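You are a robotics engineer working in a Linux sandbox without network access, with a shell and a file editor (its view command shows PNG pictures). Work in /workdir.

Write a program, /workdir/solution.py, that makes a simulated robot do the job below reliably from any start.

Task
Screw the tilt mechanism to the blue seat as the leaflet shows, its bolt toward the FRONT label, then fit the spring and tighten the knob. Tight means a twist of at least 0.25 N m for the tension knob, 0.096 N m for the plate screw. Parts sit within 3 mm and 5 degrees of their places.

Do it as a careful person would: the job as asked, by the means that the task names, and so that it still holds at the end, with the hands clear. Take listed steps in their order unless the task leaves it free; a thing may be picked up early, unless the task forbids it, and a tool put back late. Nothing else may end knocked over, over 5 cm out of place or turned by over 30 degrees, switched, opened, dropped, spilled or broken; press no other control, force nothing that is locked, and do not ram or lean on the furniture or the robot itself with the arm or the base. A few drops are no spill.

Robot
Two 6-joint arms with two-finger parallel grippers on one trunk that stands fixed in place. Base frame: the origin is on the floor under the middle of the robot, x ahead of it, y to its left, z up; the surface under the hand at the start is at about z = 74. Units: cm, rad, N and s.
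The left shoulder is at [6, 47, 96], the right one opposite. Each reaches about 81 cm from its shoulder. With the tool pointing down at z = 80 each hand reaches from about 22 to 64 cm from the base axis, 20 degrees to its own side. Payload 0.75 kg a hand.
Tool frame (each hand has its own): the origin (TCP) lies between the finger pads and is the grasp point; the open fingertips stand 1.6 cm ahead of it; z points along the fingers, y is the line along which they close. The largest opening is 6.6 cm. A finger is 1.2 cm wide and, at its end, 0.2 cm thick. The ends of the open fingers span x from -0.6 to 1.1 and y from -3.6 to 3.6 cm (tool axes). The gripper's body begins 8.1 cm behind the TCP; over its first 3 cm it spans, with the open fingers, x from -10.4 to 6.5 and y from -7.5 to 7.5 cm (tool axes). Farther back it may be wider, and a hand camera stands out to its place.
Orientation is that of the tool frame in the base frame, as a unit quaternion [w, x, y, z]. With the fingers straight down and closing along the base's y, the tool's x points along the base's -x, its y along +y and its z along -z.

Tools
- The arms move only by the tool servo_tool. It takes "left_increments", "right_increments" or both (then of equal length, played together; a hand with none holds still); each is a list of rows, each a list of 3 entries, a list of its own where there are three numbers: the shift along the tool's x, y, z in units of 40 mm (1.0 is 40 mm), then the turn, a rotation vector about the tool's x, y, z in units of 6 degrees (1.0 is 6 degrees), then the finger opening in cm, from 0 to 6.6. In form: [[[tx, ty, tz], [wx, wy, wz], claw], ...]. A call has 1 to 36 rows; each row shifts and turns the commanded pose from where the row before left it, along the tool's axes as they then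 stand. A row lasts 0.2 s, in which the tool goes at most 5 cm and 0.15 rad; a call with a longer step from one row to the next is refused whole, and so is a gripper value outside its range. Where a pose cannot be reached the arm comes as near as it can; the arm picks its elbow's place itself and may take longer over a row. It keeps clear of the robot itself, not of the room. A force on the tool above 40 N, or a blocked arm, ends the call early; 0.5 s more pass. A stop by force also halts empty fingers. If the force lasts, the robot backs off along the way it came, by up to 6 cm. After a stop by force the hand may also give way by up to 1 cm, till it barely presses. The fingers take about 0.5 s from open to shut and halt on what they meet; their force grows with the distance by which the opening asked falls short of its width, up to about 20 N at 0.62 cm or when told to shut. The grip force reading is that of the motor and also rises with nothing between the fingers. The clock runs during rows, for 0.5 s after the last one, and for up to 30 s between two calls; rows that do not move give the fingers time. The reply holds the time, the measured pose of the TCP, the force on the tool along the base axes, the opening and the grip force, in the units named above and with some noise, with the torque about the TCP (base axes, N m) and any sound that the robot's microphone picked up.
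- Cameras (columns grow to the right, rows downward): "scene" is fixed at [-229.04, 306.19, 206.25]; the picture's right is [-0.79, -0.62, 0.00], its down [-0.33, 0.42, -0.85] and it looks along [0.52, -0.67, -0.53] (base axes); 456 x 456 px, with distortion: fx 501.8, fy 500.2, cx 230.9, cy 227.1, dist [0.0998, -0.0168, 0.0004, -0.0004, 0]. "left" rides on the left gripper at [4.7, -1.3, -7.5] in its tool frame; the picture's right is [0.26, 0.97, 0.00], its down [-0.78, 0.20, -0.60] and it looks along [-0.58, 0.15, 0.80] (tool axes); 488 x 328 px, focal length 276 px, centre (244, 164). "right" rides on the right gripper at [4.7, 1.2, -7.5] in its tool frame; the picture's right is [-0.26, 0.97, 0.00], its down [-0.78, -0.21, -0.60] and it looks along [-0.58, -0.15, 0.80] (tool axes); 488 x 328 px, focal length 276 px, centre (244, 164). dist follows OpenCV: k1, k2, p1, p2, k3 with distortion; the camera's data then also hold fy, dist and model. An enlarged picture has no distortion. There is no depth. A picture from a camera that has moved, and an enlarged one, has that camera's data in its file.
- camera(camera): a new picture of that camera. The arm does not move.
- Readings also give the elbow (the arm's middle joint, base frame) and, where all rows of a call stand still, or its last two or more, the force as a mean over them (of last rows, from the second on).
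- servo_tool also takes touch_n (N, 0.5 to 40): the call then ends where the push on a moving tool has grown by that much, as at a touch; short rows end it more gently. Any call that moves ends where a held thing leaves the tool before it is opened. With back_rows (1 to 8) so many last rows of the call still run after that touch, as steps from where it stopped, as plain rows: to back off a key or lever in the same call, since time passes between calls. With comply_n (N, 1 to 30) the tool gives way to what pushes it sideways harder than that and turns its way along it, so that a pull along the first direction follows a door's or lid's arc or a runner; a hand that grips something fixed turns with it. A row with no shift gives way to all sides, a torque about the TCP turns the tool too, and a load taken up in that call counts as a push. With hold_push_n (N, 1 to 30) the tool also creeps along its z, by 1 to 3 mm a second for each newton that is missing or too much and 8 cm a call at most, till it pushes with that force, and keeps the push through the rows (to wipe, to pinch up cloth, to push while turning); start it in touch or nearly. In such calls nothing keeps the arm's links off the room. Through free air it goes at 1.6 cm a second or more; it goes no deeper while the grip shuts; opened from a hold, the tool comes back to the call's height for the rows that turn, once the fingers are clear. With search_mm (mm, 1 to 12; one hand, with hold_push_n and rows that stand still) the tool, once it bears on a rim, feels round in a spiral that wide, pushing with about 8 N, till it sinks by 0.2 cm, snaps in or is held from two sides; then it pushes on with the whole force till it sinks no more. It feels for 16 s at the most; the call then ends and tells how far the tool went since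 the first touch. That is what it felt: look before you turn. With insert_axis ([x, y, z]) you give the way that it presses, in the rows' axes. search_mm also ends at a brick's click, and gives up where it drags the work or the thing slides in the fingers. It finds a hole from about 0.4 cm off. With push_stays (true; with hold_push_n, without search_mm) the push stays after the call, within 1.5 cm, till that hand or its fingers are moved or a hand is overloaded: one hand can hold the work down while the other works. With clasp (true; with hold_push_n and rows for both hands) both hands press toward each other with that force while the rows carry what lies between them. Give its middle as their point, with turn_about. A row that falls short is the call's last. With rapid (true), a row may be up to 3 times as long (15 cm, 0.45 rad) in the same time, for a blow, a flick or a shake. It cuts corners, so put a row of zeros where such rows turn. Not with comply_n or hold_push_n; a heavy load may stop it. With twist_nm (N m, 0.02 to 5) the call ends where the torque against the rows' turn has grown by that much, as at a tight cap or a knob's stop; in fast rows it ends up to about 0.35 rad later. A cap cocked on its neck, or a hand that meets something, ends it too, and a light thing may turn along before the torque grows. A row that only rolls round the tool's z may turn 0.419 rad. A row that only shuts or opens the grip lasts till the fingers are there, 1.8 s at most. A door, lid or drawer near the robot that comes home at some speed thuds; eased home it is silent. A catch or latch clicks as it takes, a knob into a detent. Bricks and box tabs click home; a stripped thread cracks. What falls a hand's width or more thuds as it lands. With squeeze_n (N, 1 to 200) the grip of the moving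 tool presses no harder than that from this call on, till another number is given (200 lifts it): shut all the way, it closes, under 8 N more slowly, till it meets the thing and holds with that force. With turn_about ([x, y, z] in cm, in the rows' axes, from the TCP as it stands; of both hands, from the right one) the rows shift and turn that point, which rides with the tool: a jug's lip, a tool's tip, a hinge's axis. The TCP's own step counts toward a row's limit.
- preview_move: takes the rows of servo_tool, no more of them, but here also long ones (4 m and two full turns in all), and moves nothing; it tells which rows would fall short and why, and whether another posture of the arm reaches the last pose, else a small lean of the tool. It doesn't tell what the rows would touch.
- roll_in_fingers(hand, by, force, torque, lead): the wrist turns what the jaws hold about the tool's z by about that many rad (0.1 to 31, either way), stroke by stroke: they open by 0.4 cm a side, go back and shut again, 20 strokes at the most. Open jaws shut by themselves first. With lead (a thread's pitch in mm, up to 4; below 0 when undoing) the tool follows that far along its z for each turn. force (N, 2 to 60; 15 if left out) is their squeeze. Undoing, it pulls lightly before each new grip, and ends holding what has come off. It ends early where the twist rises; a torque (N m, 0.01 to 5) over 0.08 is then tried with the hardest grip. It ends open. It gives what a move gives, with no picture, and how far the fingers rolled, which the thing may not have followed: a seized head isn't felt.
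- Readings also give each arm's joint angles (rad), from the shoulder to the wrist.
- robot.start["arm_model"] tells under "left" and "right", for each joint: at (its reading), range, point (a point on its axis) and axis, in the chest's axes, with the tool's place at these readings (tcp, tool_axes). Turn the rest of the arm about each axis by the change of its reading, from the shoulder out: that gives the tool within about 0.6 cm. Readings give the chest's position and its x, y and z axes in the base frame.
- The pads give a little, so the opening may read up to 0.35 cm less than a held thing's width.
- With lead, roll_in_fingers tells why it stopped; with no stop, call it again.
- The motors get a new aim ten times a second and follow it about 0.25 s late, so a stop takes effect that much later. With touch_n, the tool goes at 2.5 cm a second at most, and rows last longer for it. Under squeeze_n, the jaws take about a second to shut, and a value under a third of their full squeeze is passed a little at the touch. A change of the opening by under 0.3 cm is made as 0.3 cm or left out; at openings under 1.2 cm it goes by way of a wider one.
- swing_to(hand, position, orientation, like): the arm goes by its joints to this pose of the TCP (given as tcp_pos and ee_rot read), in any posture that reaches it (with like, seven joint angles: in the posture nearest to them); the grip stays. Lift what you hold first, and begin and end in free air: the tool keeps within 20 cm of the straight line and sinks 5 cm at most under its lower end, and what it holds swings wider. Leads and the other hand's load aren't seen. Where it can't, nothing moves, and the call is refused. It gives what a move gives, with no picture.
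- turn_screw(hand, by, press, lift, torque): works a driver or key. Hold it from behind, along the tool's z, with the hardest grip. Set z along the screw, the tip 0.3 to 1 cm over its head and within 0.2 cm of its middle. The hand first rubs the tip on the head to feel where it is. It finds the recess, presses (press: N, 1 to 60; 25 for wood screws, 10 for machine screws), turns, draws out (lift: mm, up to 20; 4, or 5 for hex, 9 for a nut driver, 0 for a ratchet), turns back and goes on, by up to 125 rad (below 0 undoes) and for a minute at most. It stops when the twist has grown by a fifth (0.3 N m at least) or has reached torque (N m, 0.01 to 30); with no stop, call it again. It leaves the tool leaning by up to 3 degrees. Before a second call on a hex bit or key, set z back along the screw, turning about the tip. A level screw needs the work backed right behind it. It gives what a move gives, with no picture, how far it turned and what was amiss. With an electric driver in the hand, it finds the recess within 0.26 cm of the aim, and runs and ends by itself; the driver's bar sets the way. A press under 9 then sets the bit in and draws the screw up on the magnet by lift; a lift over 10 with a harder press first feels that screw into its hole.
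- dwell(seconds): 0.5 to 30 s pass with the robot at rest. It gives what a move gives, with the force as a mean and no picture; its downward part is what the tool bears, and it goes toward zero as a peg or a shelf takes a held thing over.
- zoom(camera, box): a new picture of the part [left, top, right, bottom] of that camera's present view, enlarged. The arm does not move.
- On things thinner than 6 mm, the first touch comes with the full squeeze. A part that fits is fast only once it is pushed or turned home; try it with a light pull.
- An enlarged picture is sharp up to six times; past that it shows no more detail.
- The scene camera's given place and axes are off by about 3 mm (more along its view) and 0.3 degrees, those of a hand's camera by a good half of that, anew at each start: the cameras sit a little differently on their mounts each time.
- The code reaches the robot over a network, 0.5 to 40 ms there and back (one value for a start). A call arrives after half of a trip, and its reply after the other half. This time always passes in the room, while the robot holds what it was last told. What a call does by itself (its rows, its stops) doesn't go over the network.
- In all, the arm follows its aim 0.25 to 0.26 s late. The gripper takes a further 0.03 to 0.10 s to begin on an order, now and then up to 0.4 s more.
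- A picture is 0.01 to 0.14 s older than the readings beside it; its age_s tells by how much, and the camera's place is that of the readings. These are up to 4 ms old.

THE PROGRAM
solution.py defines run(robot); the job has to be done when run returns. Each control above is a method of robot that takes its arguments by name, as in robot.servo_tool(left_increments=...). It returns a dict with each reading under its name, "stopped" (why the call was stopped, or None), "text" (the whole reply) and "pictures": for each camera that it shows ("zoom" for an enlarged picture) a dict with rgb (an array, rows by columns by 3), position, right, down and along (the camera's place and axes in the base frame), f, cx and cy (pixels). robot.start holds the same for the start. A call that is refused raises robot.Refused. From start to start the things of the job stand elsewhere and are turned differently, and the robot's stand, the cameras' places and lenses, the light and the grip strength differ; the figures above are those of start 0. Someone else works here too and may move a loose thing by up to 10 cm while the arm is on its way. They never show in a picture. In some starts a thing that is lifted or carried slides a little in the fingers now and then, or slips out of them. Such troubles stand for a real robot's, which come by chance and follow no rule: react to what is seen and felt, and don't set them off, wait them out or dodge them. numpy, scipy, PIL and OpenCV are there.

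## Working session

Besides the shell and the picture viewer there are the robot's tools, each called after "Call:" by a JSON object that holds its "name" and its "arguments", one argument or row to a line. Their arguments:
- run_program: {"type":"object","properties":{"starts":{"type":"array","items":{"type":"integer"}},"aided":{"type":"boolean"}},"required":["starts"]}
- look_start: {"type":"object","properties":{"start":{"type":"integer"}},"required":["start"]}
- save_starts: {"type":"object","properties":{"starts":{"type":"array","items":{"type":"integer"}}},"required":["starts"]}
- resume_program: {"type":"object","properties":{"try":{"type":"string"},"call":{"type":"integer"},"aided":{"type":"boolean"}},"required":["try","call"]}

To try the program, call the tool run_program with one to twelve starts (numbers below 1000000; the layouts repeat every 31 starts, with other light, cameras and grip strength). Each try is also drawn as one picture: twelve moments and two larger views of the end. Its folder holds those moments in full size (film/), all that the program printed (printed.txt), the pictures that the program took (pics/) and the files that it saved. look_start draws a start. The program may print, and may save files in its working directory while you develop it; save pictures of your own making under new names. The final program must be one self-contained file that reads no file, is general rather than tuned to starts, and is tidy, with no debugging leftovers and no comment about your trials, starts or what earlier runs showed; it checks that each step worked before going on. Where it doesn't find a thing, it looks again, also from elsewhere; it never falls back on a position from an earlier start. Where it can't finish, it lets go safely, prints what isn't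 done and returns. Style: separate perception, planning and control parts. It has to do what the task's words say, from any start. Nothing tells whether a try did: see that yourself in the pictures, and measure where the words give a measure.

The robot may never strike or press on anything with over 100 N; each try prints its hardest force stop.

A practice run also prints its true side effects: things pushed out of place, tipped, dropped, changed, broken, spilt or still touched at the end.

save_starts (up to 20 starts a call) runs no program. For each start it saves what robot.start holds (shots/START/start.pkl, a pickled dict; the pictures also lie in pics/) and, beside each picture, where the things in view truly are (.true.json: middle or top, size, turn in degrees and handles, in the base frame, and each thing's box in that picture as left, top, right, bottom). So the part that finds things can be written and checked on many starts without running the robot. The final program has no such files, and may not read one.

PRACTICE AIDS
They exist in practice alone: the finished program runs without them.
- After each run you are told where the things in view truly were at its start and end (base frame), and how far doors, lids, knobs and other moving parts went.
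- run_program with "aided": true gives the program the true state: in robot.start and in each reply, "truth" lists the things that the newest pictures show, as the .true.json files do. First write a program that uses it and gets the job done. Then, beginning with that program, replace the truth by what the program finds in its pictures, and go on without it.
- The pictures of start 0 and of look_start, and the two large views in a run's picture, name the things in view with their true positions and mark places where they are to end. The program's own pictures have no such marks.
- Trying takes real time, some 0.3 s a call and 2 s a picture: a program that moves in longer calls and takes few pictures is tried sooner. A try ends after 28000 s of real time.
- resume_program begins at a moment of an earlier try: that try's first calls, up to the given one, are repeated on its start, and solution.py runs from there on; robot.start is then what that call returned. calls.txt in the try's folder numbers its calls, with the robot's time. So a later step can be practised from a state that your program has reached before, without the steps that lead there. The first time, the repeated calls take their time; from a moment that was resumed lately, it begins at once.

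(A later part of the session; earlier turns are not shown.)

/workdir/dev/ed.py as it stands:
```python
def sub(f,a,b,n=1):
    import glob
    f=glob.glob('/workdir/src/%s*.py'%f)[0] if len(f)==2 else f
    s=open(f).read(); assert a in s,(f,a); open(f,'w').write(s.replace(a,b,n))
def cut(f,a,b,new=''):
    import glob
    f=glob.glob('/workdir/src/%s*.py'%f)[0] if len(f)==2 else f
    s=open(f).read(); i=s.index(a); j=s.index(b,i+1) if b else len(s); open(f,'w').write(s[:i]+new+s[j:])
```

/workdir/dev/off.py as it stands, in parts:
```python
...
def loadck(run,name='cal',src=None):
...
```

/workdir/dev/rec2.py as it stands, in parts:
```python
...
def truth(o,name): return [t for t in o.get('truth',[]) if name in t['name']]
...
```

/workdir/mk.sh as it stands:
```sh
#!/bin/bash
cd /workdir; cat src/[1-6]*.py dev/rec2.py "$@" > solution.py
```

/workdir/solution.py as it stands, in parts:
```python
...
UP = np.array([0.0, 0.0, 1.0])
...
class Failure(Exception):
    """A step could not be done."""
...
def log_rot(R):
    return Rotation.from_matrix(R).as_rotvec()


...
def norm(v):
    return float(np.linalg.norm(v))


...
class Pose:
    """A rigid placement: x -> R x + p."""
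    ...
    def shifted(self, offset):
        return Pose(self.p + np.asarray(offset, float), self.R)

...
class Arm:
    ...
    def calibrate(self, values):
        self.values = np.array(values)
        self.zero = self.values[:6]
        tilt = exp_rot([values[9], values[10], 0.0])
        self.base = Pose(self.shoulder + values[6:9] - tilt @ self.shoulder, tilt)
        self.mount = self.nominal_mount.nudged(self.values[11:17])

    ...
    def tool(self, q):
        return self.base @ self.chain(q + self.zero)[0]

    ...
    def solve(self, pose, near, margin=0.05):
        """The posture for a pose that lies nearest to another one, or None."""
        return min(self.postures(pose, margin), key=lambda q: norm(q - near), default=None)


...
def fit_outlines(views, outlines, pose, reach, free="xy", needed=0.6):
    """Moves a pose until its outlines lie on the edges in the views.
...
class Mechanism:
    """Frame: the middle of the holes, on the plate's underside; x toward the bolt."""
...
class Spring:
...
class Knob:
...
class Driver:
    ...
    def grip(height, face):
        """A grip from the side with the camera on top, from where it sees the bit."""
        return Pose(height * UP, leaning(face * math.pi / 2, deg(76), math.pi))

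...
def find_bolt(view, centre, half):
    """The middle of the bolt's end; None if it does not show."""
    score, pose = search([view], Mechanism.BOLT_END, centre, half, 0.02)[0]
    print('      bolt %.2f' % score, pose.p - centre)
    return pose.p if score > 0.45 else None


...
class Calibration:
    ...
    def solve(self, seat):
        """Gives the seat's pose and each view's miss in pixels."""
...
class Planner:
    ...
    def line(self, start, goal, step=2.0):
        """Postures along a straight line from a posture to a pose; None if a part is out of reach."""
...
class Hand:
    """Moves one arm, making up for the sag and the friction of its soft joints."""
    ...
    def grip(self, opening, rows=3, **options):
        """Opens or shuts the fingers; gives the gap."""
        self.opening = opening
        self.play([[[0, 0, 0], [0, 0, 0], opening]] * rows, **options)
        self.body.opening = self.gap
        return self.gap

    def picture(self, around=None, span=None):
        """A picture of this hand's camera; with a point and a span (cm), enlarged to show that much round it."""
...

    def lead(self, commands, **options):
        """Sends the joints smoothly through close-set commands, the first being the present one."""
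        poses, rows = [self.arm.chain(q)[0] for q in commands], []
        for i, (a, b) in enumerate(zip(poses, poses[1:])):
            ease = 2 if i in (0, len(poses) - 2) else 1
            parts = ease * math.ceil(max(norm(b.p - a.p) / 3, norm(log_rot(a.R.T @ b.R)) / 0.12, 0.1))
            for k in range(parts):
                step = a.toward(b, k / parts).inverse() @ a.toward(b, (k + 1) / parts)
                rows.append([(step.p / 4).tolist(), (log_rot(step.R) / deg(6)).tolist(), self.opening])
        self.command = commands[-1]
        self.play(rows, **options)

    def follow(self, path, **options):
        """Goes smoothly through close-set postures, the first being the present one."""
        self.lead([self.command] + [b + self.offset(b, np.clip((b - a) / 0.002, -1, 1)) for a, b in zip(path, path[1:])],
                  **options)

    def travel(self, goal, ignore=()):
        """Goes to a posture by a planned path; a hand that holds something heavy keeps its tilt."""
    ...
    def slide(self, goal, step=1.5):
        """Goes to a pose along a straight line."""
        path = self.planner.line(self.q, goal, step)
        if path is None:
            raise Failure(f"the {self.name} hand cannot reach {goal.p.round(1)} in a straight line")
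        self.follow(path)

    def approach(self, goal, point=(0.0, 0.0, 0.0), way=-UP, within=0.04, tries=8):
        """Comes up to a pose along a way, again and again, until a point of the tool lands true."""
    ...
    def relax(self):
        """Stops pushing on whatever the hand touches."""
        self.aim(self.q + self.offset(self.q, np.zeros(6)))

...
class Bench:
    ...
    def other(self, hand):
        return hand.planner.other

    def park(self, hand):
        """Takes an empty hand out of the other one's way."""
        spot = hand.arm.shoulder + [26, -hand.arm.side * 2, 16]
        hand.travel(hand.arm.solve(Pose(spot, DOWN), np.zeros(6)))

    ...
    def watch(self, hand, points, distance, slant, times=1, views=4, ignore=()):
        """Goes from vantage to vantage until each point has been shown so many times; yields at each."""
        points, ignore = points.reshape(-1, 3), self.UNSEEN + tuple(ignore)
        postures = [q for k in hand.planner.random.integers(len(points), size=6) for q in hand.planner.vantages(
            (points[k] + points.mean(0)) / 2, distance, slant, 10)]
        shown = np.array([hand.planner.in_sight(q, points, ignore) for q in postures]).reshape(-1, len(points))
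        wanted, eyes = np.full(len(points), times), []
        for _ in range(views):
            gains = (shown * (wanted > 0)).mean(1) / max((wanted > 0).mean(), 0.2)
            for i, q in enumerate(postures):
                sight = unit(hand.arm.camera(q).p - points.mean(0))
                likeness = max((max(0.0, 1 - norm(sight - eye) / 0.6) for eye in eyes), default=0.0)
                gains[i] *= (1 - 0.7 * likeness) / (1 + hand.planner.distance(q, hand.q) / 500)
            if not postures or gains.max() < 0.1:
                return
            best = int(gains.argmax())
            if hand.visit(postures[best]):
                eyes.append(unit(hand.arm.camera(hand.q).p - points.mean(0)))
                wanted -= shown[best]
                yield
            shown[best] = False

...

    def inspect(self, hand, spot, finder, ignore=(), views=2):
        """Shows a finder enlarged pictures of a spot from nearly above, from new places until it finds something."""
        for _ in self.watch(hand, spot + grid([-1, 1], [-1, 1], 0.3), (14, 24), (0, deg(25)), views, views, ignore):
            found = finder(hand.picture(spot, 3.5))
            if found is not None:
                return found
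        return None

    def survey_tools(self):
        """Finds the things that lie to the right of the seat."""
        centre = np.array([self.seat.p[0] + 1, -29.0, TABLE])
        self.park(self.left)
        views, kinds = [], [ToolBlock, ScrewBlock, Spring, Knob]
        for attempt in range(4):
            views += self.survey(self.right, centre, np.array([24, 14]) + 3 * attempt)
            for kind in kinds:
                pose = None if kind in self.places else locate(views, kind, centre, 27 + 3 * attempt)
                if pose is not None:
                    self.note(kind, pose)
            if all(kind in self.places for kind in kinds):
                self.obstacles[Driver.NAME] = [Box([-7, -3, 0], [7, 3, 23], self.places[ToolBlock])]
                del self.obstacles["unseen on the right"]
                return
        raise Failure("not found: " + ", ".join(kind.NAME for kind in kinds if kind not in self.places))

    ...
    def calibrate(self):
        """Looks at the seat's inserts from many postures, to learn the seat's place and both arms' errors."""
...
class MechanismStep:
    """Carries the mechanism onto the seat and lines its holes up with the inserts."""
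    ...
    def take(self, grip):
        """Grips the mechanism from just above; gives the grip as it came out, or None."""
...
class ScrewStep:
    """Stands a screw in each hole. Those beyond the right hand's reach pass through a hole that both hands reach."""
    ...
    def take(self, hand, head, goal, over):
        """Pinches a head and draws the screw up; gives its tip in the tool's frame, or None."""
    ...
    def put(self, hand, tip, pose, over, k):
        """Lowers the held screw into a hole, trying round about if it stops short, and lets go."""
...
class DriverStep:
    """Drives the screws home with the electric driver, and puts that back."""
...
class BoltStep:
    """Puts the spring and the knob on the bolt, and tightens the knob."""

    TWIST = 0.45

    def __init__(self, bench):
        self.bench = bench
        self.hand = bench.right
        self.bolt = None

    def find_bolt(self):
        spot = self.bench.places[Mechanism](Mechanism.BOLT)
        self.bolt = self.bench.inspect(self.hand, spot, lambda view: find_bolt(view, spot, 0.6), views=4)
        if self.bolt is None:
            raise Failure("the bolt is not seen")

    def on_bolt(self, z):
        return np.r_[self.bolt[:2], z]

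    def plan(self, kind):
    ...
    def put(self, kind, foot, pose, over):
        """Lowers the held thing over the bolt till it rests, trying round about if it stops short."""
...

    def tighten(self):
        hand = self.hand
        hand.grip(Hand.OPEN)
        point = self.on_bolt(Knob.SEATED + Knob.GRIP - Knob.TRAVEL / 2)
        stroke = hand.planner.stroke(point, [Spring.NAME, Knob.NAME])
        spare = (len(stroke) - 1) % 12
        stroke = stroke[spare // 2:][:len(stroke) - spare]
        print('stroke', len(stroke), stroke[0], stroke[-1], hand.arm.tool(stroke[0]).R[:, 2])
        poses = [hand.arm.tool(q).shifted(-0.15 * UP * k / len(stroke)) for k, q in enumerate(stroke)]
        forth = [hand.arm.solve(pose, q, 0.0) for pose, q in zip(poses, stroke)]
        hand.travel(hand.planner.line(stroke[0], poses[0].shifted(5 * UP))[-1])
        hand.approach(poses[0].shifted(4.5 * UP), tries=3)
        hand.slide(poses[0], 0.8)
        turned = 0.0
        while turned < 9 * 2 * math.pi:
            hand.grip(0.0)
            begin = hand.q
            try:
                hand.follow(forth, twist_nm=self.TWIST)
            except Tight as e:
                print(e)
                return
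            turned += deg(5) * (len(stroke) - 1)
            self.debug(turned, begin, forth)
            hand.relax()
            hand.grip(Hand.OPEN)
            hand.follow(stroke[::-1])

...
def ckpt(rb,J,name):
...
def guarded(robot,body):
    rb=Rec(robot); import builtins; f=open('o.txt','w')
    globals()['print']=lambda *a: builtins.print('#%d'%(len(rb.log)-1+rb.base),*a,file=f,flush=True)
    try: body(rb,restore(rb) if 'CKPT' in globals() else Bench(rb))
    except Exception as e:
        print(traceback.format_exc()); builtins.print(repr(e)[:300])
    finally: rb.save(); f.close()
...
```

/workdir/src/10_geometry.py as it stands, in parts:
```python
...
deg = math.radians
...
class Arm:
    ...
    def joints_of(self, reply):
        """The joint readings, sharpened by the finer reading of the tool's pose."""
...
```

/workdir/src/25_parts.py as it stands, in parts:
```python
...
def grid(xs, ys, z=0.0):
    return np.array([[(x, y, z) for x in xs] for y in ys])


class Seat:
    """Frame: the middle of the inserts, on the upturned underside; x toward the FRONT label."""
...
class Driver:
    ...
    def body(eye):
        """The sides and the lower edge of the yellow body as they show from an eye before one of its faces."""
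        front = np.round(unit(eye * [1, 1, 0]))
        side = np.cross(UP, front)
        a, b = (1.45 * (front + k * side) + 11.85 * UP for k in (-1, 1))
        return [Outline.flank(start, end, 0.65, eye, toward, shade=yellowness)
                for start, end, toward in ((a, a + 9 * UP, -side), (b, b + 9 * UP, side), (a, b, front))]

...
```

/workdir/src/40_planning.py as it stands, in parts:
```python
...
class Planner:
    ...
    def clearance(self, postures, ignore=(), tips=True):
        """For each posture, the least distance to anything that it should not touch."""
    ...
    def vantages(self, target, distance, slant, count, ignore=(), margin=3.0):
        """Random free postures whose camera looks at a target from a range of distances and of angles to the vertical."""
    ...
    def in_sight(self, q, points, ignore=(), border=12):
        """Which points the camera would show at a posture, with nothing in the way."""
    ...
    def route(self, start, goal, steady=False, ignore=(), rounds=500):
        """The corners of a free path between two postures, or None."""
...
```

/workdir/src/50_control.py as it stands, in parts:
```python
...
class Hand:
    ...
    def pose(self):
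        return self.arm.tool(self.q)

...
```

```bash
cd /workdir && cat > t55.py <<'E'
exec(open('dev/off.py').read())
J,V,L=loadck('runs/077_start22','right')
J.link.reading=L[329][2]; h=J.right; h.body.opening=2.4
print(h.pose.p,h.q,J.left.pose.p,h.planner.clearance([h.q]),{k:[ (b.centre.round(),b.half) for b in v] for k,v in J.obstacles.items() if 'leaf' in k or 'unseen' in k})
head=np.r_[J.seat(Seat.HOLES[0])[:2],81.1]; pts=(head+grid([-1,1],[-1,1],0.3)).reshape(-1,3)
for gap in (2.4,6.6):
  h.body.opening=gap
  P=[q for _ in range(6) for q in h.planner.vantages(head,(14,24),(0,deg(25)),10)]
  S=np.array([h.planner.in_sight(q,pts) for q in P]); print(gap,len(P),S.mean(),(S.mean(1)==1).sum())
  t0=time.time(); print([ (r:=h.planner.route(h.q,q)) and len(r) for q in P[:10]],time.time()-t0)
E
python t55.py
```

```text
[ 49.437 -12.706  85.392] [0.66  0.822 0.972 0.023 1.362 0.089] [ 31.812  49.07  111.935] [3.055] {'leaflet': [(array([182.,  -2.,  76.]), array([118.438,  38.   ,   2.5  ])), (array([183.,  -2.,  80.]), array([116.938,  38.   ,   6.   ])), (array([185.,  -2.,  88.]), array([115.438,  38.   ,  14.   ]))]}
2.4 81 0.012345679012345678 0
[2, 3, 3, 2, 3, 2, 2, 2, 2, 2] 0.41541147232055664
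6.6 89 0.9915730337078652 86
[2, 3, 2, 2, 3, 2, 4, 3, 3, 3] 1.1273419857025146
```

```bash
cd /workdir && python - <<'E'
exec(open('dev/ed.py').read())
sub('60','''        points, ignore = points.reshape(-1, 3), self.UNSEEN + tuple(ignore)
''','''        points, ignore = points.reshape(-1, 3), self.UNSEEN + tuple(ignore)
        if hand.opening < Hand.OPEN and not len(hand.body.load):
            hand.grip(Hand.OPEN)
''')
cut('60','    def inspect(','    def survey_tools','''    def inspect(self, hand, spot, finder, ignore=(), views=2):
        """Shows a finder enlarged pictures of a spot from nearly above, from new places until it finds something."""
        points, looked = spot + grid([-1, 1], [-1, 1], 0.3), 0
        for distance, slant in (((14, 24), 25), ((18, 32), 35), ((20, 40), 50)):
            for _ in self.watch(hand, points, distance, (0, deg(slant)), views, views - looked, ignore):
                found, looked = finder(hand.picture(spot, 3.5)), looked + 1
                if found is not None:
                    return found
            if looked == views:
                return None
        if not looked:
            raise Failure(f"the {hand.name} hand gets no view of {spot.round(1)}")
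        return None

''')
cut('65','    def tighten(',None,'''    def plan_strokes(self):
        """The hand that turns the knob, and its postures for a stroke: whole sixths of a turn where they fit."""
        point = self.on_bolt(Knob.SEATED + Knob.GRIP - Knob.TRAVEL / 2)
        hand, stroke = max(((hand, hand.planner.stroke(point, [Spring.NAME, Knob.NAME, "other arm"]))
                            for hand in (self.bench.right, self.bench.left)), key=lambda plan: (len(plan[1]) - 1) // 12)
        if len(stroke) < 6:
            raise Failure("no hand can turn the knob")
        spare = (len(stroke) - 1) % 12 if len(stroke) > 12 else 0
        return hand, stroke[spare // 2:][:len(stroke) - spare]

    def wind(self):
        """Turns the knob, stroke by stroke, until two strokes in a row end by the twist. Tells if they did."""
        hand, stroke = self.plan_strokes()
        print('stroke', hand.name, len(stroke), stroke[0], stroke[-1], hand.arm.tool(stroke[0]).R[:, 2])
        begin = hand.arm.tool(stroke[0])
        forth = [hand.arm.solve(hand.arm.tool(q).shifted(-0.15 * UP * k / len(stroke)), q, 0.0) for k, q in enumerate(stroke)]
        self.bench.park(self.bench.other(hand))
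        hand.grip(Hand.OPEN)
        hand.travel(hand.planner.line(stroke[0], begin.shifted(5 * UP))[-1])
        hand.approach(begin.shifted(4.5 * UP), tries=3)
        hand.slide(begin, 0.8)
        steps = stops = 0
        while stops < 2 and steps * 5 < 360 * self.TURNS:
            if not Knob.WIDTHS[0] < hand.grip(0.0) < Knob.WIDTHS[1]:
                break
            try:
                hand.follow(forth, deg(2.6), twist_nm=self.TWIST)
                stops = 0
            except Tight:
                stops += 1
            reached = int(hand.planner.distance(np.array(stroke), hand.q).argmin())
            steps += max(reached, 3)
            print('turned', steps * 5, stops, hand.link.reading[hand.name + '_torque'], hand.link.reading[hand.name + '_force'], hand.gap)
            hand.relax()
            hand.grip(Hand.OPEN)
            if stops < 2 and reached:
                hand.follow(stroke[reached::-1])
        hand.slide(hand.pose.shifted(5 * UP))
        return stops == 2

    def height(self, kind, z):
        """The level at which the foot of a thing on the bolt is seen, near an expected one; None if it is not there."""
        bench, hand, pose = self.bench, self.hand, Pose(self.on_bolt(z))
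        top = pose.p + kind.HEIGHT * UP + grid([-2, 2], [-2, 2], 0.3)
        views = [hand.picture(pose.p + kind.HEIGHT * UP, 9.0) for _ in bench.watch(
            hand, top, (17, 28), (deg(10), deg(40)), 3, 3, [kind.NAME, Mechanism.NAME])]
        if len(views) < 2:
            return None
        pose, share = fit_outlines(views, kind.EDGES, pose, 0.6, "xyz", 0.3)
        print('height', kind.NAME, pose.p - self.on_bolt(kind.SEATED), share)
        return pose.p[2] if share > kind.SHARE and norm((pose.p - self.bolt)[:2]) < 1.2 else None

    def tighten(self):
        for _ in range(3):
            stopped = self.wind()
            z = self.height(Knob, Knob.SEATED - Knob.TRAVEL)
            if stopped and z is not None and z < Knob.SEATED - 0.4:
                return
        raise Failure("the knob is not tight")

    def run(self):
        self.find_bolt()
        for kind in (Spring, Knob):
            self.put(kind, *self.take(kind))
            self.height(kind, kind.SEATED)
''')
sub('65',"    TWIST = 0.45\n","    TWIST, TURNS = 0.45, 8\n")
sub('50','''def lead(self, commands, **options):
        """Sends the joints smoothly through close-set commands, the first being the present one."""''','''def lead(self, commands, pace=0.12, **options):
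        """Sends the joints smoothly through close-set commands, the first being the present one; pace is a row's turn."""''')
sub('50',"norm(log_rot(a.R.T @ b.R)) / 0.12, 0.1)","norm(log_rot(a.R.T @ b.R)) / pace, 0.1)")
sub('50',"def follow(self, path, **options):","def follow(self, path, pace=0.12, **options):")
sub('50',"""zip(path, path[1:])],
                  **options)""","""zip(path, path[1:])],
                  pace, **options)""")
E
cat > dev/e42.py <<'E'
exec_=None
_restore=restore
def stages(rb,J): return (('cal',lambda:print(J.calibrate().round(2),J.seat.p)),('mech',lambda:MechanismStep(J).run()),('right',J.survey_tools),('screws',lambda:ScrewStep(J).run()),('driver',lambda:DriverStep(J).run()),('bolt',lambda:J.__dict__.setdefault('B',BoltStep(J)).run()),('tight',lambda:J.B.tighten()))
def upto(rb,J):
    done=J.__dict__.setdefault('done',[])
    for name,f in stages(rb,J):
        if name not in done:
            f(); done.append(name); ckpt(rb,J,name)
def body(rb,J):
    upto(rb,J); J.park(J.left); J.park(J.right)
def run(robot): guarded(robot,body)
E
./mk.sh dev/e42.py; python -m pyflakes solution.py 2>/dev/null | head; python -c "import solution"
```

```text
(no output)
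```

Call:
{"name": "run_program", "arguments": {
  "starts": [42,34,32,53,51,19],
  "aided": true
}}

```text
start 42: the program ran to its end; ended at 1166 s after 866 calls; force stops 0; side effects: none; picture: runs/079_start42/film.png
truly, at the start (base frame, cm): blue typist seat middle [42.5, 0.9, 76.9], turned -89.0 degrees; tilt mechanism middle [42.6, 37.6, 78.9], turned -80.0 degrees; tension spring middle [42.8, -20.6, 76.0], turned -96.0 degrees; tension knob middle [37.2, -38.1, 76.4], turned -93.0 degrees; electric cross screwdriver middle [57.9, -33.7, 89.9], turned -93.0 degrees; screw block middle [28.0, -33.2, 75.0], turned -94.0 degrees; way bar (green end pushed in: it drives in; red: o middle [57.4, -33.7, 84.8], slid to 0.5 (shut -0.5, open 0.5); cross screwdriver middle [58.5, -25.4, 84.1], turned -93.0 degrees; tool block middle [58.2, -29.5, 77.5], turned -93.0 degrees
truly, at the end (base frame, cm): blue typist seat middle [42.5, 0.8, 76.9], turned -89.0 degrees; tilt mechanism middle [47.7, 0.8, 84.7], turned -89.0 degrees; tension knob middle [42.5, -4.7, 87.7], turned -94.0 degrees; plate screw middle [34.9, 11.3, 79.5], turned 78.0 degrees; plate screw middle [49.9, 11.4, 79.5], turned -164.0 degrees; electric cross screwdriver middle [57.7, -34.0, 89.9], turned -101.0 degrees; way bar (green end pushed in: it drives in; red: o middle [57.4, -33.8, 84.8], slid to 0.5 (shut -0.5, open 0.5); cross screwdriver middle [58.5, -25.4, 84.1], turned -93.0 degrees; electric cross screwdriver shaft middle [58.0, -33.8, 79.5], turned to -9106.4 degrees (shut 0.0, open 360.0)
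truly, parts that move: way bar (green end pushed in: it drives in; red: o slides from -5 (shut) to 5 (open) mm: 5 at the start, 5 to 5 on the way, 5 at the end; electric cross screwdriver shaft turns from 0 (shut) to 360 (open) degrees: 0 at the start, -9106.4 to 0.6 on the way, -9106.4 at the end

start 34: the program ran to its end; ended at 997 s after 956 calls; force stops 0; side effects: none; picture: runs/079_start34/film.png
truly, at the start (base frame, cm): blue typist seat middle [56.9, 4.7, 76.9], turned -90.0 degrees; tilt mechanism middle [55.3, 44.5, 78.9], turned 8.0 degrees; tension spring middle [57.0, -18.2, 76.0], turned -67.0 degrees; tension knob middle [61.0, -26.9, 76.4], turned -73.0 degrees; plate screw middle [44.1, -23.4, 76.2], turned -88.0 degrees; plate screw middle [44.3, -26.9, 76.2], turned -88.0 degrees; plate screw middle [44.4, -30.4, 76.2], turned -88.0 degrees; plate screw middle [44.5, -33.9, 76.2], turned -88.0 degrees; screw block middle [44.3, -28.6, 75.0], turned -88.0 degrees; electric cross screwdriver middle [74.5, -33.5, 89.9], turned -72.0 degrees; cross screwdriver middle [71.9, -25.5, 84.1], turned -72.0 degrees; way bar (green end pushed in: it drives in; red: o middle [74.0, -33.6, 84.8], slid to 0.5 (shut -0.5, open 0.5); electric cross screwdriver shaft middle [74.5, -33.5, 79.5], turned to 0.0 degrees (shut 0.0, open 360.0); tool block middle [73.2, -29.4, 77.5], turned -72.0 degrees
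truly, at the end (base frame, cm): blue typist seat middle [56.8, 4.8, 76.9], turned -91.0 degrees; tilt mechanism middle [62.1, 4.6, 84.7], turned -91.0 degrees; tension spring middle [57.0, -18.2, 76.0], turned -67.0 degrees; tension knob middle [61.0, -26.9, 76.4], turned -73.0 degrees; plate screw middle [50.1, -6.1, 81.1], turned -78.0 degrees; screw block middle [43.9, -28.8, 75.0], turned -89.0 degrees; tool block middle [73.2, -29.4, 77.5], turned -72.0 degrees; electric cross screwdriver middle [74.5, -33.5, 89.9], turned -72.0 degrees; leaflet middle [90.2, 8.1, 87.3], turned -84.0 degrees
truly, parts that move: way bar (green end pushed in: it drives in; red: o slides from -5 (shut) to 5 (open) mm: 5 at the start, 5 to 5 on the way, 5 at the end; electric cross screwdriver shaft turns from 0 (shut) to 360 (open) degrees: 0 at the start, 0 to 0 on the way, 0 at the end
Dropped('right hand: stopped (right hand): the held thing left the tool; the commanded pose is now the measured one')

start 32: the program ran to its end; ended at 923 s after 921 calls; force stops 0; side effects: ty drivers power is still touched; picture: runs/079_start32/film.png
truly, at the start (base frame, cm): blue typist seat middle [60.9, 6.4, 76.9], turned -92.0 degrees; tilt mechanism middle [54.2, 43.3, 78.9], turned -78.0 degrees; tension spring middle [52.6, -24.7, 76.0], turned -123.0 degrees; tension knob middle [51.4, -33.5, 76.4], turned -80.0 degrees; plate screw middle [41.3, -18.5, 76.2], turned -80.0 degrees; plate screw middle [41.9, -21.9, 76.2], turned -80.0 degrees; plate screw middle [42.5, -25.4, 76.2], turned -80.0 degrees; plate screw middle [43.1, -28.8, 76.2], turned -80.0 degrees; electric cross screwdriver middle [63.4, -35.2, 89.9], turned -79.0 degrees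; screw block middle [42.2, -23.6, 75.0], turned -80.0 degrees; cross screwdriver middle [61.9, -27.0, 84.1], turned -79.0 degrees; way bar (green end pushed in: it drives in; red: o middle [62.9, -35.3, 84.8], slid to 0.5 (shut -0.5, open 0.5); electric cross screwdriver shaft middle [63.5, -35.2, 79.5], turned to 0.0 degrees (shut 0.0, open 360.0); tool block middle [62.7, -31.1, 77.5], turned -79.0 degrees
truly, at the end (base frame, cm): blue typist seat middle [60.8, 6.4, 76.9], turned -92.0 degrees; tilt mechanism middle [66.1, 6.3, 84.7], turned -92.0 degrees; tension spring middle [52.6, -24.7, 76.0], turned -123.0 degrees; tension knob middle [51.4, -33.5, 76.4], turned -80.0 degrees; plate screw middle [67.9, -4.4, 79.5], turned -139.0 degrees; electric cross screwdriver middle [56.6, -0.6, 113.3], turned -8.0 degrees; way bar (green end pushed in: it drives in; red: o middle [60.6, 0.7, 110.3], slid to 0.5 (shut -0.5, open 0.5); electric cross screwdriver shaft middle [64.5, 2.9, 107.5], turned to -4576.7 degrees (shut 0.0, open 360.0); cross screwdriver middle [62.0, -27.0, 84.1], turned -79.0 degrees
truly, parts that move: way bar (green end pushed in: it drives in; red: o slides from -5 (shut) to 5 (open) mm: 5 at the start, 5 to 5 on the way, 5 at the end; electric cross screwdriver shaft turns from 0 (shut) to 360 (open) degrees: 0 at the start, -4576.7 to 0 on the way, -4576.7 at the end
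Bumped('right hand: stopped (right hand): the arm was blocked; the commanded pose is now the measured one')

start 53: the program ran to its end; ended at 1000 s after 732 calls; force stops 0; side effects: none; picture: runs/079_start53/film.png
truly, at the start (base frame, cm): blue typist seat middle [42.8, -1.5, 76.9], turned -96.0 degrees; tilt mechanism middle [48.8, 36.5, 78.9], turned -111.0 degrees; tension spring middle [32.2, -26.6, 76.0], turned -133.0 degrees; tension knob middle [33.2, -36.2, 76.4], turned -166.0 degrees; electric cross screwdriver middle [45.9, -40.2, 89.9], turned -122.0 degrees; way bar (green end pushed in: it drives in; red: o middle [45.5, -40.0, 84.8], slid to 0.5 (shut -0.5, open 0.5); tool block middle [48.2, -36.7, 77.5], turned -122.0 degrees
truly, at the end (base frame, cm): blue typist seat middle [42.8, -1.5, 76.9], turned -96.0 degrees; tilt mechanism middle [48.0, -2.0, 84.7], turned -96.0 degrees; tension knob middle [42.2, -7.0, 87.7], turned -177.0 degrees; electric cross screwdriver middle [46.3, -40.2, 89.9], turned -136.0 degrees; way bar (green end pushed in: it drives in; red: o middle [45.8, -39.9, 84.9], slid to 0.5 (shut -0.5, open 0.5); cross screwdriver middle [50.4, -33.2, 84.1], turned -122.0 degrees; tool block middle [48.2, -36.6, 77.5], turned -122.0 degrees
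truly, parts that move: way bar (green end pushed in: it drives in; red: o slides from -5 (shut) to 5 (open) mm: 5 at the start, 5 to 5 on the way, 5 at the end; electric cross screwdriver shaft turns from 0 (shut) to 360 (open) degrees: 0 at the start, -9169.8 to 0.1 on the way, -9169.8 at the end

start 51: the program ran to its end; ended at 447 s after 405 calls; force stops 0; side effects: none; picture: runs/079_start51/film.png
truly, at the start (base frame, cm): blue typist seat middle [46.1, -0.4, 76.9], turned -92.0 degrees; tilt mechanism middle [48.2, 37.9, 78.9], turned -73.0 degrees; tension knob middle [40.8, -36.1, 76.4], turned -89.0 degrees; electric cross screwdriver middle [53.0, -35.6, 89.9], turned -126.0 degrees; way bar (green end pushed in: it drives in; red: o middle [52.6, -35.3, 84.8], slid to 0.5 (shut -0.5, open 0.5); cross screwdriver middle [58.1, -28.9, 84.1], turned -126.0 degrees; tool block middle [55.6, -32.2, 77.5], turned -126.0 degrees
truly, at the end (base frame, cm): blue typist seat middle [46.1, -0.4, 76.9], turned -92.0 degrees; tilt mechanism middle [51.5, -0.6, 84.7], turned -92.0 degrees; tension knob middle [40.8, -36.1, 76.4], turned -89.0 degrees; plate screw middle [33.6, -1.5, 80.2], turned -32.0 degrees; plate screw middle [38.3, -10.6, 80.1], turned -60.0 degrees; screw block middle [31.9, -29.5, 75.0], turned -71.0 degrees; cross screwdriver middle [58.1, -28.9, 84.1], turned -126.0 degrees; tool block middle [55.6, -32.2, 77.5], turned -126.0 degrees; way bar (green end pushed in: it drives in; red: o middle [52.6, -35.3, 84.8], slid to 0.5 (shut -0.5, open 0.5); electric cross screwdriver middle [53.0, -35.6, 89.9], turned -126.0 degrees
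truly, parts that move: way bar (green end pushed in: it drives in; red: o slides from -5 (shut) to 5 (open) mm: 5 at the start, 5 to 5 on the way, 5 at the end; electric cross screwdriver shaft turns from 0 (shut) to 360 (open) degrees: 0 at the start, 0 to 0 on the way, 0 at the end
Dropped('right hand: stopped (right hand): the held thing left the tool; the commanded pose is now the measured one')

start 19: the program ran to its end; ended at 1709 s after 1407 calls; force stops 0; side effects: none; picture: runs/079_start19/film.png
truly, at the start (base frame, cm): blue typist seat middle [57.7, 4.4, 76.9], turned -85.0 degrees; tilt mechanism middle [64.0, 40.3, 78.9], turned -82.0 degrees; tension spring middle [50.5, -25.8, 76.0], turned -64.0 degrees; tension knob middle [60.6, -25.2, 76.4], turned -128.0 degrees; plate screw middle [42.7, -26.6, 76.2], turned -83.0 degrees; plate screw middle [43.2, -30.1, 76.2], turned -83.0 degrees; plate screw middle [43.6, -33.5, 76.2], turned -83.0 degrees; plate screw middle [44.1, -37.0, 76.2], turned -83.0 degrees; screw block middle [43.4, -31.8, 75.0], turned -83.0 degrees; electric cross screwdriver middle [72.4, -33.2, 89.9], turned -115.0 degrees; way bar (green end pushed in: it drives in; red: o middle [72.0, -33.0, 84.8], slid to 0.5 (shut -0.5, open 0.5); electric cross screwdriver shaft middle [72.5, -33.2, 79.5], turned to 0.0 degrees (shut 0.0, open 360.0); cross screwdriver middle [76.0, -25.6, 84.1], turned -115.0 degrees
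truly, at the end (base frame, cm): blue typist seat middle [57.8, 4.5, 76.9], turned -85.0 degrees; tilt mechanism middle [63.1, 5.0, 84.7], turned -85.0 degrees; tension knob middle [58.3, -0.9, 87.7], turned -103.0 degrees; plate screw middle [66.1, -5.3, 79.5], turned -173.0 degrees; plate screw middle [64.4, 15.6, 79.5], turned -125.0 degrees; screw block middle [43.1, -31.8, 75.0], turned -83.0 degrees
truly, parts that move: way bar (green end pushed in: it drives in; red: o slides from -5 (shut) to 5 (open) mm: 5 at the start, 5 to 5 on the way, 5 at the end; electric cross screwdriver shaft turns from 0 (shut) to 360 (open) degrees: 0 at the start, -16138.4 to 0 on the way, -16138.4 at the end
```

```bash
cd /workdir; for s in 42 53; do echo == $s; grep 'MISS\|pushed\|checkpoint\|stroke\|turned\|height\|REFUSED\|sink.*False' runs/079_start$s/o.txt | sed 's/  */ /g' | cut -c1-130; done
```

```text
== 42
#108 checkpoint cal call 108 t 131.5 cpu 10
#179 MISS 0.17710944064244713
#198 pushed right [ 0. 0. -1.] [-0.002 1. 0. ] 0.08 of 0.08 [-0. 0.069 0. 0. 0. -0.003]
#217 MISS 0.06867378818708544
#218 checkpoint mech call 218 t 267.7 cpu 26
#249 checkpoint right call 249 t 306.2 cpu 31
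#299 REFUSED swing_to it found no way there; nothing moved
#300 REFUSED swing_to it found no way there; nothing moved
#302 REFUSED swing_to it found no way there; nothing moved
#302 REFUSED swing_to it found no way there; nothing moved
#373 REFUSED swing_to it found no way there; nothing moved
#426 checkpoint screws call 426 t 481.7 cpu 40
#524 REFUSED swing_to it found no way there; nothing moved
#524 REFUSED swing_to it found no way there; nothing moved
#633 REFUSED swing_to it found no way there; nothing moved
#650 checkpoint driver call 650 t 691.6 cpu 46
#707 height spring [-0.126 0.189 0.069] 0.13255494820592448
#757 height tension knob [-0.053 0.106 0.063] 0.5649372802118409
#758 checkpoint bolt call 758 t 800.4 cpu 51
#758 stroke right 61 [ 0.887 0.805 0.884 -0.054 1.411 -2.586] [ 0.887 0.805 0.884 -0.054 1.411 2.65 ] [-0. -0. -1.]
#776 turned 300 0 [0.09, -0.37, 0.04] [0.4, -0.7, -6.6] 5.15
#785 turned 600 0 [-0.03, -0.42, 0.04] [1.5, 1.8, -0.1] 5.15
#794 turned 900 0 [0.21, -0.6, 0.08] [-1.6, -1.0, -1.3] 5.15
#803 turned 1200 0 [-0.04, -0.34, 0.06] [1.8, 2.0, 0.1] 5.18
#812 turned 1500 0 [-0.01, -0.18, 0.04] [2.0, 2.7, -0.5] 5.18
#821 turned 1800 0 [0.0, -0.09, 0.03] [0.6, 2.0, 1.1] 5.18
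#830 turned 2100 0 [0.03, -0.26, 0.03] [-1.0, -1.0, 0.4] 5.18
#837 turned 2200 1 [-0.18, 0.77, -0.02] [3.2, 4.2, 3.7] 5.18
#842 turned 2215 2 [-0.24, 0.23, -0.15] [0.3, 2.2, 3.5] 5.18
#854 height tension knob [-0.08 0.065 -0.742] 0.5993103745484133
#855 checkpoint tight call 855 t 1162.7 cpu 53
== 53
#106 checkpoint cal call 106 t 120.8 cpu 10
#162 MISS 0.04355372504315777
#163 checkpoint mech call 163 t 196.4 cpu 18
#183 checkpoint right call 183 t 220.2 cpu 22
#355 checkpoint screws call 355 t 385.4 cpu 31
#537 checkpoint driver call 537 t 546.4 cpu 35
#588 height spring [0.022 0.077 0.111] 0.17340768396867695
#634 height tension knob [-0.018 -0.015 -0.011] 0.7213349139732704
#635 checkpoint bolt call 635 t 640.4 cpu 40
#635 stroke right 61 [ 0.821 0.735 1.009 0.026 1.41 -2.712] [0.821 0.735 1.009 0.026 1.41 2.524] [-0. -0. -1.]
#650 turned 300 0 [-0.06, -0.06, 0.03] [0.6, 2.8, -1.8] 5.2
#659 turned 600 0 [-0.19, -0.12, 0.05] [0.8, 0.9, 0.9] 5.22
#668 turned 900 0 [-0.12, 0.13, 0.05] [3.1, 2.7, 1.6] 5.22
#677 turned 1200 0 [0.14, -0.14, 0.04] [0.2, 1.9, -2.0] 5.24
#686 turned 1500 0 [0.19, 0.18, 0.08] [-1.0, -1.5, -0.5] 5.24
#695 turned 1800 0 [-0.09, 0.07, 0.03] [2.6, 3.3, 4.2] 5.22
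#704 turned 2100 0 [0.02, 0.33, 0.05] [3.1, 3.4, 2.4] 5.2
#711 turned 2195 1 [0.15, -0.28, -0.01] [-2.7, -3.4, 0.1] 5.2
#716 turned 2210 2 [0.59, -0.03, 0.02] [-2.9, -3.6, 1.1] 5.17
#728 height tension knob [-0.002 -0.079 -0.745] 0.7782416263513567
#729 checkpoint tight call 729 t 997.0 cpu 42
```

```bash
cd /workdir && echo == 19; grep 'MISS\|pushed\|checkpoint\|stroke\|height\|REFUSED\|sink.*False\|drive \|hover\|out ' runs/079_start19/o.txt | sed 's/  */ /g' | cut -c1-130; grep turned runs/079_start19/o.txt | tail -4
```

```text
== 19
#107 checkpoint cal call 107 t 127.8 cpu 10
#160 MISS 5.961048636680703
#182 pushed left [ 0. 0. -1.] [ 0.771 -0.637 0. ] 3.11 of 3.10 [ 2.321 -1.918 0. 0. 0. -0.07 ]
#198 MISS 3.6406296915612426
#218 pushed left [ 0.179 -0.163 -0.97 ] [ 0.738 -0.674 0. ] 1.81 of 1.83 [ 1.291 -1.179 0. 0. 0. -0.041]
#234 MISS 2.6132600887437905
#259 pushed right [ 0.405 0.237 -0.883] [1. 0.006 0. ] 1.21 of 1.23 [0.722 0.004 0. 0. 0. 0.074]
#279 MISS 1.0574664260757582
#299 pushed left [ 0.183 -0.158 -0.97 ] [ 0.757 -0.653 0. ] 0.40 of 0.38 [ 0.295 -0.254 0. 0. 0. -0.009]
#313 MISS 0.9508608307242216
#337 pushed right [ 0.395 0.254 -0.883] [0.999 0.047 0. ] 0.53 of 0.48 [0.313 0.015 0. 0. 0. 0.032]
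#357 MISS 0.3441479839508993
#391 pushed left [ 0.358 -0.304 -0.883] [-0.648 -0.762 0. ] 0.13 of 0.15 [-0.075 -0.089 0. 0. 0. 0.004]
#406 MISS 0.23179721329623043
#441 pushed left [ 0.359 -0.303 -0.883] [-0.645 -0.764 0. ] 0.10 of 0.09 [-0.061 -0.072 0. 0. 0. 0.003]
#458 MISS 0.1604916438820809
#479 pushed right [ 0.385 0.269 -0.883] [0.996 0.086 0. ] 0.03 of 0.06 [0.019 0.002 0. 0. 0. 0.002]
#499 MISS 0.12496542237867786
#500 checkpoint mech call 500 t 530.2 cpu 34
#539 checkpoint right call 539 t 584.3 cpu 39
#677 sink 2 False hole-nut [0.059 0.11 ] [0.05 0.015 0.548] [ 0.233 -0.103 0.388]
#721 sink 0 False hole-nut [-0.009 0.052] [0.036 0.005 0.495] [0.101 0.093 0.258]
#728 sink 0 False hole-nut [-0.009 0.052] [-0.027 -0.016 0.609] [0.046 0.1 0.27 ]
#733 sink 0 False hole-nut [-0.009 0.052] [ 0.005 -0.02 0.588] [0.043 0.108 0.225]
#774 sink 3 False hole-nut [-0.013 0.104] [-0.017 -0.026 0.566] [0.073 0.087 0.252]
#779 sink 3 False hole-nut [-0.013 0.104] [ 0.028 -0.027 0.576] [0.087 0.181 0.259]
#785 sink 3 False hole-nut [-0.013 0.104] [-0.024 0.006 0.58 ] [ 0.027 0.289 -0.029]
#801 checkpoint screws call 801 t 833.5 cpu 48
#827 drive right 3 (np.float64(0.0), array([ 1.032, 0.777, 1.127, -1.365, 1.312, -1.288]), array([False]))
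#839 hover 0.024136287716522813 [-0.001 0.024 0.333]
#858 out 3 [-0.094 -0.037 0.568] 0.04268116436680369
#860 drive right 0 (np.float64(0.0), array([ 0.69 , 0.826, 1.031, -1.577, 0.377, -1.43 ]), array([ True]))
#874 hover 0.015329124311863417 [0.009 0.012 0.436]
#895 out 3 [0.023 0.551 1.132] 0.0329882870330962
#911 hover 0.02938919124412782 [0.028 0.009 0.426]
#930 out 3 [-0.035 0.703 1.319] 0.03836766495892374
#948 REFUSED swing_to it found no way there; nothing moved
#949 REFUSED swing_to it found no way there; nothing moved
#950 REFUSED swing_to it found no way there; nothing moved
#952 REFUSED swing_to it found no way there; nothing moved
#960 drive left 2 (np.float64(0.0), array([0.503, 0.176, 1.967, 2.159, 0.516, 0.782]), array([False]))
#973 hover 0.03966691674063585 [0.01 0.039 0.349]
#994 out 3 [-0.072 -0.029 0.669] 0.042578672073772195
#996 drive left 1 (np.float64(0.0), array([0.39 , 0.529, 1.415, 1.815, 0.399, 1.178]), array([False]))
#1005 hover 0.02061132228824462 [-0.014 0.015 0.41 ]
#1024 out 3 [ 0.167 -0.059 0.816] 0.044377709825012435
#1049 REFUSED swing_to it found no way there; nothing moved
#1082 checkpoint driver call 1082 t 1090.8 cpu 54
#1141 height spring [ 0.028 -0.017 0.025] 0.09507529373519846
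#1186 height tension knob [ 0.005 -0.003 -0.034] 0.5113838195891084
#1187 checkpoint bolt call 1187 t 1195.6 cpu 58
#1187 stroke right 13 [ 0.564 0.92 0.948 0.99 0.688 -1.267] [ 0.856 0.919 0.949 -0.92 0.685 1.258] [ 0.263 0.776 -0.574]
#1398 height tension knob [ 0.147 0.013 -0.791] 0.5583732540303934
#1399 checkpoint tight call 1399 t 1704.0 cpu 60
#1369 turned 2100 0 [0.2, -0.03, 0.1] [-4.7, -6.1, 1.9] 5.18
#1374 turned 2160 0 [0.33, 0.18, 0.4] [-7.6, -7.5, 2.4] 5.18
#1379 turned 2175 1 [0.04, -0.41, -0.42] [-2.8, -0.3, 0.2] 5.18
#1384 turned 2190 2 [0.11, -0.44, -0.54] [-1.5, 1.0, -4.2] 5.18
```

```bash
cd /workdir && cat > t56.py <<'E'
exec(open('dev/off.py').read())
for run,lo,hi in (('079_start19',1368,1388),('079_start42',833,846),('079_start53',707,720)):
    J,V,L=loadck('runs/'+run,'bolt'); h=J.right
    for i in range(lo,hi):
        n,kw,o=L[i]; P=h.arm.tool(h.arm.joints_of(o))
        print(i,n[:5],o['t'],P.p.round(2),'%.1f'%np.degrees(math.atan2(P.R[1,1],P.R[0,1])),o['right_torque'][2],o['right_finger_gap'],[(t['centre'],t['yaw']) for t in truth(o,'knob')],(o['stopped'] or '')[22:140])
E
python t56.py
```

```text
1368 servo 1653.7 [58.53 -1.05 89.1 ] 161.4 -0.13 5.18 [([58.3, -0.9, 87.7], 23.0)] 
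1369 servo 1660.0 [58.46 -1.01 89.13] 101.3 0.1 5.18 [([58.3, -0.9, 87.7], -37.0)] 
1370 swing 1660.8 [58.46 -1.01 89.12] 101.2 0.01 5.18 [([58.3, -0.9, 87.7], -37.0)] 
1371 servo 1662.1 [58.5  -1.02 89.17] 101.2 -0.06 6.57 [([58.3, -0.9, 87.7], -37.0)] 
1372 servo 1665.4 [58.42 -0.98 89.12] 161.1 -0.07 6.57 [([58.3, -0.9, 87.7], -37.0)] 
1373 servo 1666.7 [58.51 -1.02 89.15] 161.1 -0.01 5.18 [([58.3, -0.9, 87.7], -37.0)] 
1374 servo 1673.9 [58.46 -0.99 89.12] 101.1 0.4 5.18 [([58.3, -0.9, 87.7], -97.0)] 
1375 swing 1674.6 [58.44 -1.   89.11] 100.8 0.09 5.18 [([58.3, -0.9, 87.7], -97.0)] 
1376 servo 1676.0 [58.47 -1.01 89.15] 100.8 -0.1 6.57 [([58.3, -0.9, 87.7], -97.0)] 
1377 servo 1679.3 [58.48 -1.09 89.17] 161.0 -0.09 6.57 [([58.3, -0.9, 87.7], -97.0)] 
1378 servo 1680.6 [58.5  -1.07 89.18] 161.1 -0.05 5.18 [([58.3, -0.9, 87.7], -97.0)] 
1379 servo 1682.3 [58.5  -1.07 89.18] 157.0 -0.42 5.18 [([58.3, -0.9, 87.7], -101.0)] t hand): the torque grew by the amount asked; the commanded pose is now the measured one
1380 swing 1683.1 [58.49 -1.07 89.2 ] 157.1 -0.09 5.18 [([58.3, -0.9, 87.7], -101.0)] 
1381 servo 1684.2 [58.52 -1.04 89.26] 157.0 0.12 6.57 [([58.3, -0.9, 87.7], -101.0)] 
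1382 servo 1685.1 [58.48 -1.06 89.06] 160.8 -0.05 6.57 [([58.3, -0.9, 87.7], -101.0)] 
1383 servo 1686.5 [58.5  -1.06 89.05] 160.9 -0.02 5.21 [([58.3, -0.9, 87.7], -101.0)] 
1384 servo 1688.4 [58.48 -0.99 89.05] 154.9 -0.54 5.18 [([58.3, -0.9, 87.7], -103.0)] t hand): the torque grew by the amount asked; the commanded pose is now the measured one
1385 swing 1689.2 [58.5  -1.   89.05] 154.8 0.12 5.18 [([58.3, -0.9, 87.7], -103.0)] 
1386 servo 1690.3 [58.45 -0.91 89.15] 155.1 -0.01 6.57 [([58.3, -0.9, 87.7], -103.0)] 
1387 servo 1692.0 [58.49 -1.02 93.78] 154.9 -0.09 6.57 [([58.3, -0.9, 87.7], -103.0)] 
833 servo 1120.2 [42.41 -5.04 89.28] 164.1 -0.03 6.58 [([42.5, -4.7, 87.7], 7.0)] 
834 servo 1125.9 [42.33 -5.05 89.07] -70.9 -0.01 6.58 [([42.5, -4.7, 87.7], 7.0)] 
835 servo 1127.2 [42.28 -5.07 89.06] -70.7 0.05 5.18 [([42.5, -4.7, 87.7], 7.0)] 
836 servo 1135.0 [42.3  -5.06 89.05] -149.8 0.13 5.18 [([42.5, -4.7, 87.7], -72.0)] 
837 servo 1138.7 [42.31 -5.06 89.04] -170.7 -0.02 5.18 [([42.5, -4.7, 87.7], -93.0)] ht hand): the torque grew by the amount asked; the commanded pose is now the measured one
838 swing 1139.4 [42.3  -5.06 89.04] -170.7 0.0 5.18 [([42.5, -4.7, 87.7], -93.0)] 
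839 servo 1140.7 [42.28 -5.02 89.06] -170.7 0.01 6.58 [([42.5, -4.7, 87.7], -93.0)] 
840 servo 1145.7 [42.31 -5.08 89.07] -70.9 -0.02 6.58 [([42.5, -4.7, 87.7], -93.0)] 
841 servo 1147.0 [42.31 -5.09 89.07] -70.8 -0.11 5.26 [([42.5, -4.7, 87.7], -93.0)] 
842 servo 1150.3 [42.43 -5.05 89.09] -78.8 -0.15 5.18 [([42.5, -4.7, 87.7], -94.0)] ht hand): the torque grew by the amount asked; the commanded pose is now the measured one
843 swing 1151.0 [42.41 -5.06 89.09] -78.8 0.03 5.18 [([42.5, -4.7, 87.7], -94.0)] 
844 servo 1152.4 [42.38 -5.02 89.11] -78.8 0.01 6.58 [([42.5, -4.7, 87.7], -94.0)] 
845 servo 1154.1 [42.35 -5.02 94.23] -78.7 -0.01 6.58 [([42.5, -4.7, 87.7], -94.0)] 
707 servo 956.9 [42.65 -6.96 89.25] 162.4 0.0 6.61 [([42.2, -7.0, 87.7], -82.0)] 
708 servo 962.6 [42.64 -7.06 89.29] -72.6 -0.02 6.61 [([42.2, -7.0, 87.7], -82.0)] 
709 servo 963.9 [42.63 -7.   89.28] -72.5 -0.02 5.22 [([42.2, -7.0, 87.7], -82.0)] 
710 servo 971.7 [42.64 -7.08 89.24] -151.1 0.25 5.2 [([42.2, -7.0, 87.7], -161.0)] 
711 servo 974.9 [42.61 -7.09 89.25] -166.3 -0.01 5.2 [([42.2, -7.0, 87.7], -177.0)] t hand): the torque grew by the amount asked; the commanded pose is now the measured one
712 swing 975.6 [42.61 -7.1  89.24] -166.3 -0.01 5.2 [([42.2, -7.0, 87.7], -177.0)] 
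713 servo 976.7 [42.63 -7.09 89.21] -166.3 -0.05 6.61 [([42.2, -7.0, 87.7], -177.0)] 
714 servo 981.4 [42.65 -7.08 89.21] -72.7 -0.02 6.61 [([42.2, -7.0, 87.7], -177.0)] 
715 servo 982.7 [42.63 -7.05 89.2 ] -72.6 -0.01 5.17 [([42.2, -7.0, 87.7], -177.0)] 
716 servo 984.7 [42.62 -7.04 89.21] -72.6 0.02 5.17 [([42.2, -7.0, 87.7], -177.0)] t hand): the torque grew by the amount asked; the commanded pose is now the measured one
717 swing 985.4 [42.63 -7.05 89.21] -72.6 -0.05 5.17 [([42.2, -7.0, 87.7], -177.0)] 
718 servo 986.7 [42.65 -7.03 89.18] -72.6 0.0 6.57 [([42.2, -7.0, 87.7], -177.0)] 
719 servo 988.4 [42.65 -7.02 94.09] -72.6 -0.01 6.57 [([42.2, -7.0, 87.7], -177.0)] 
```

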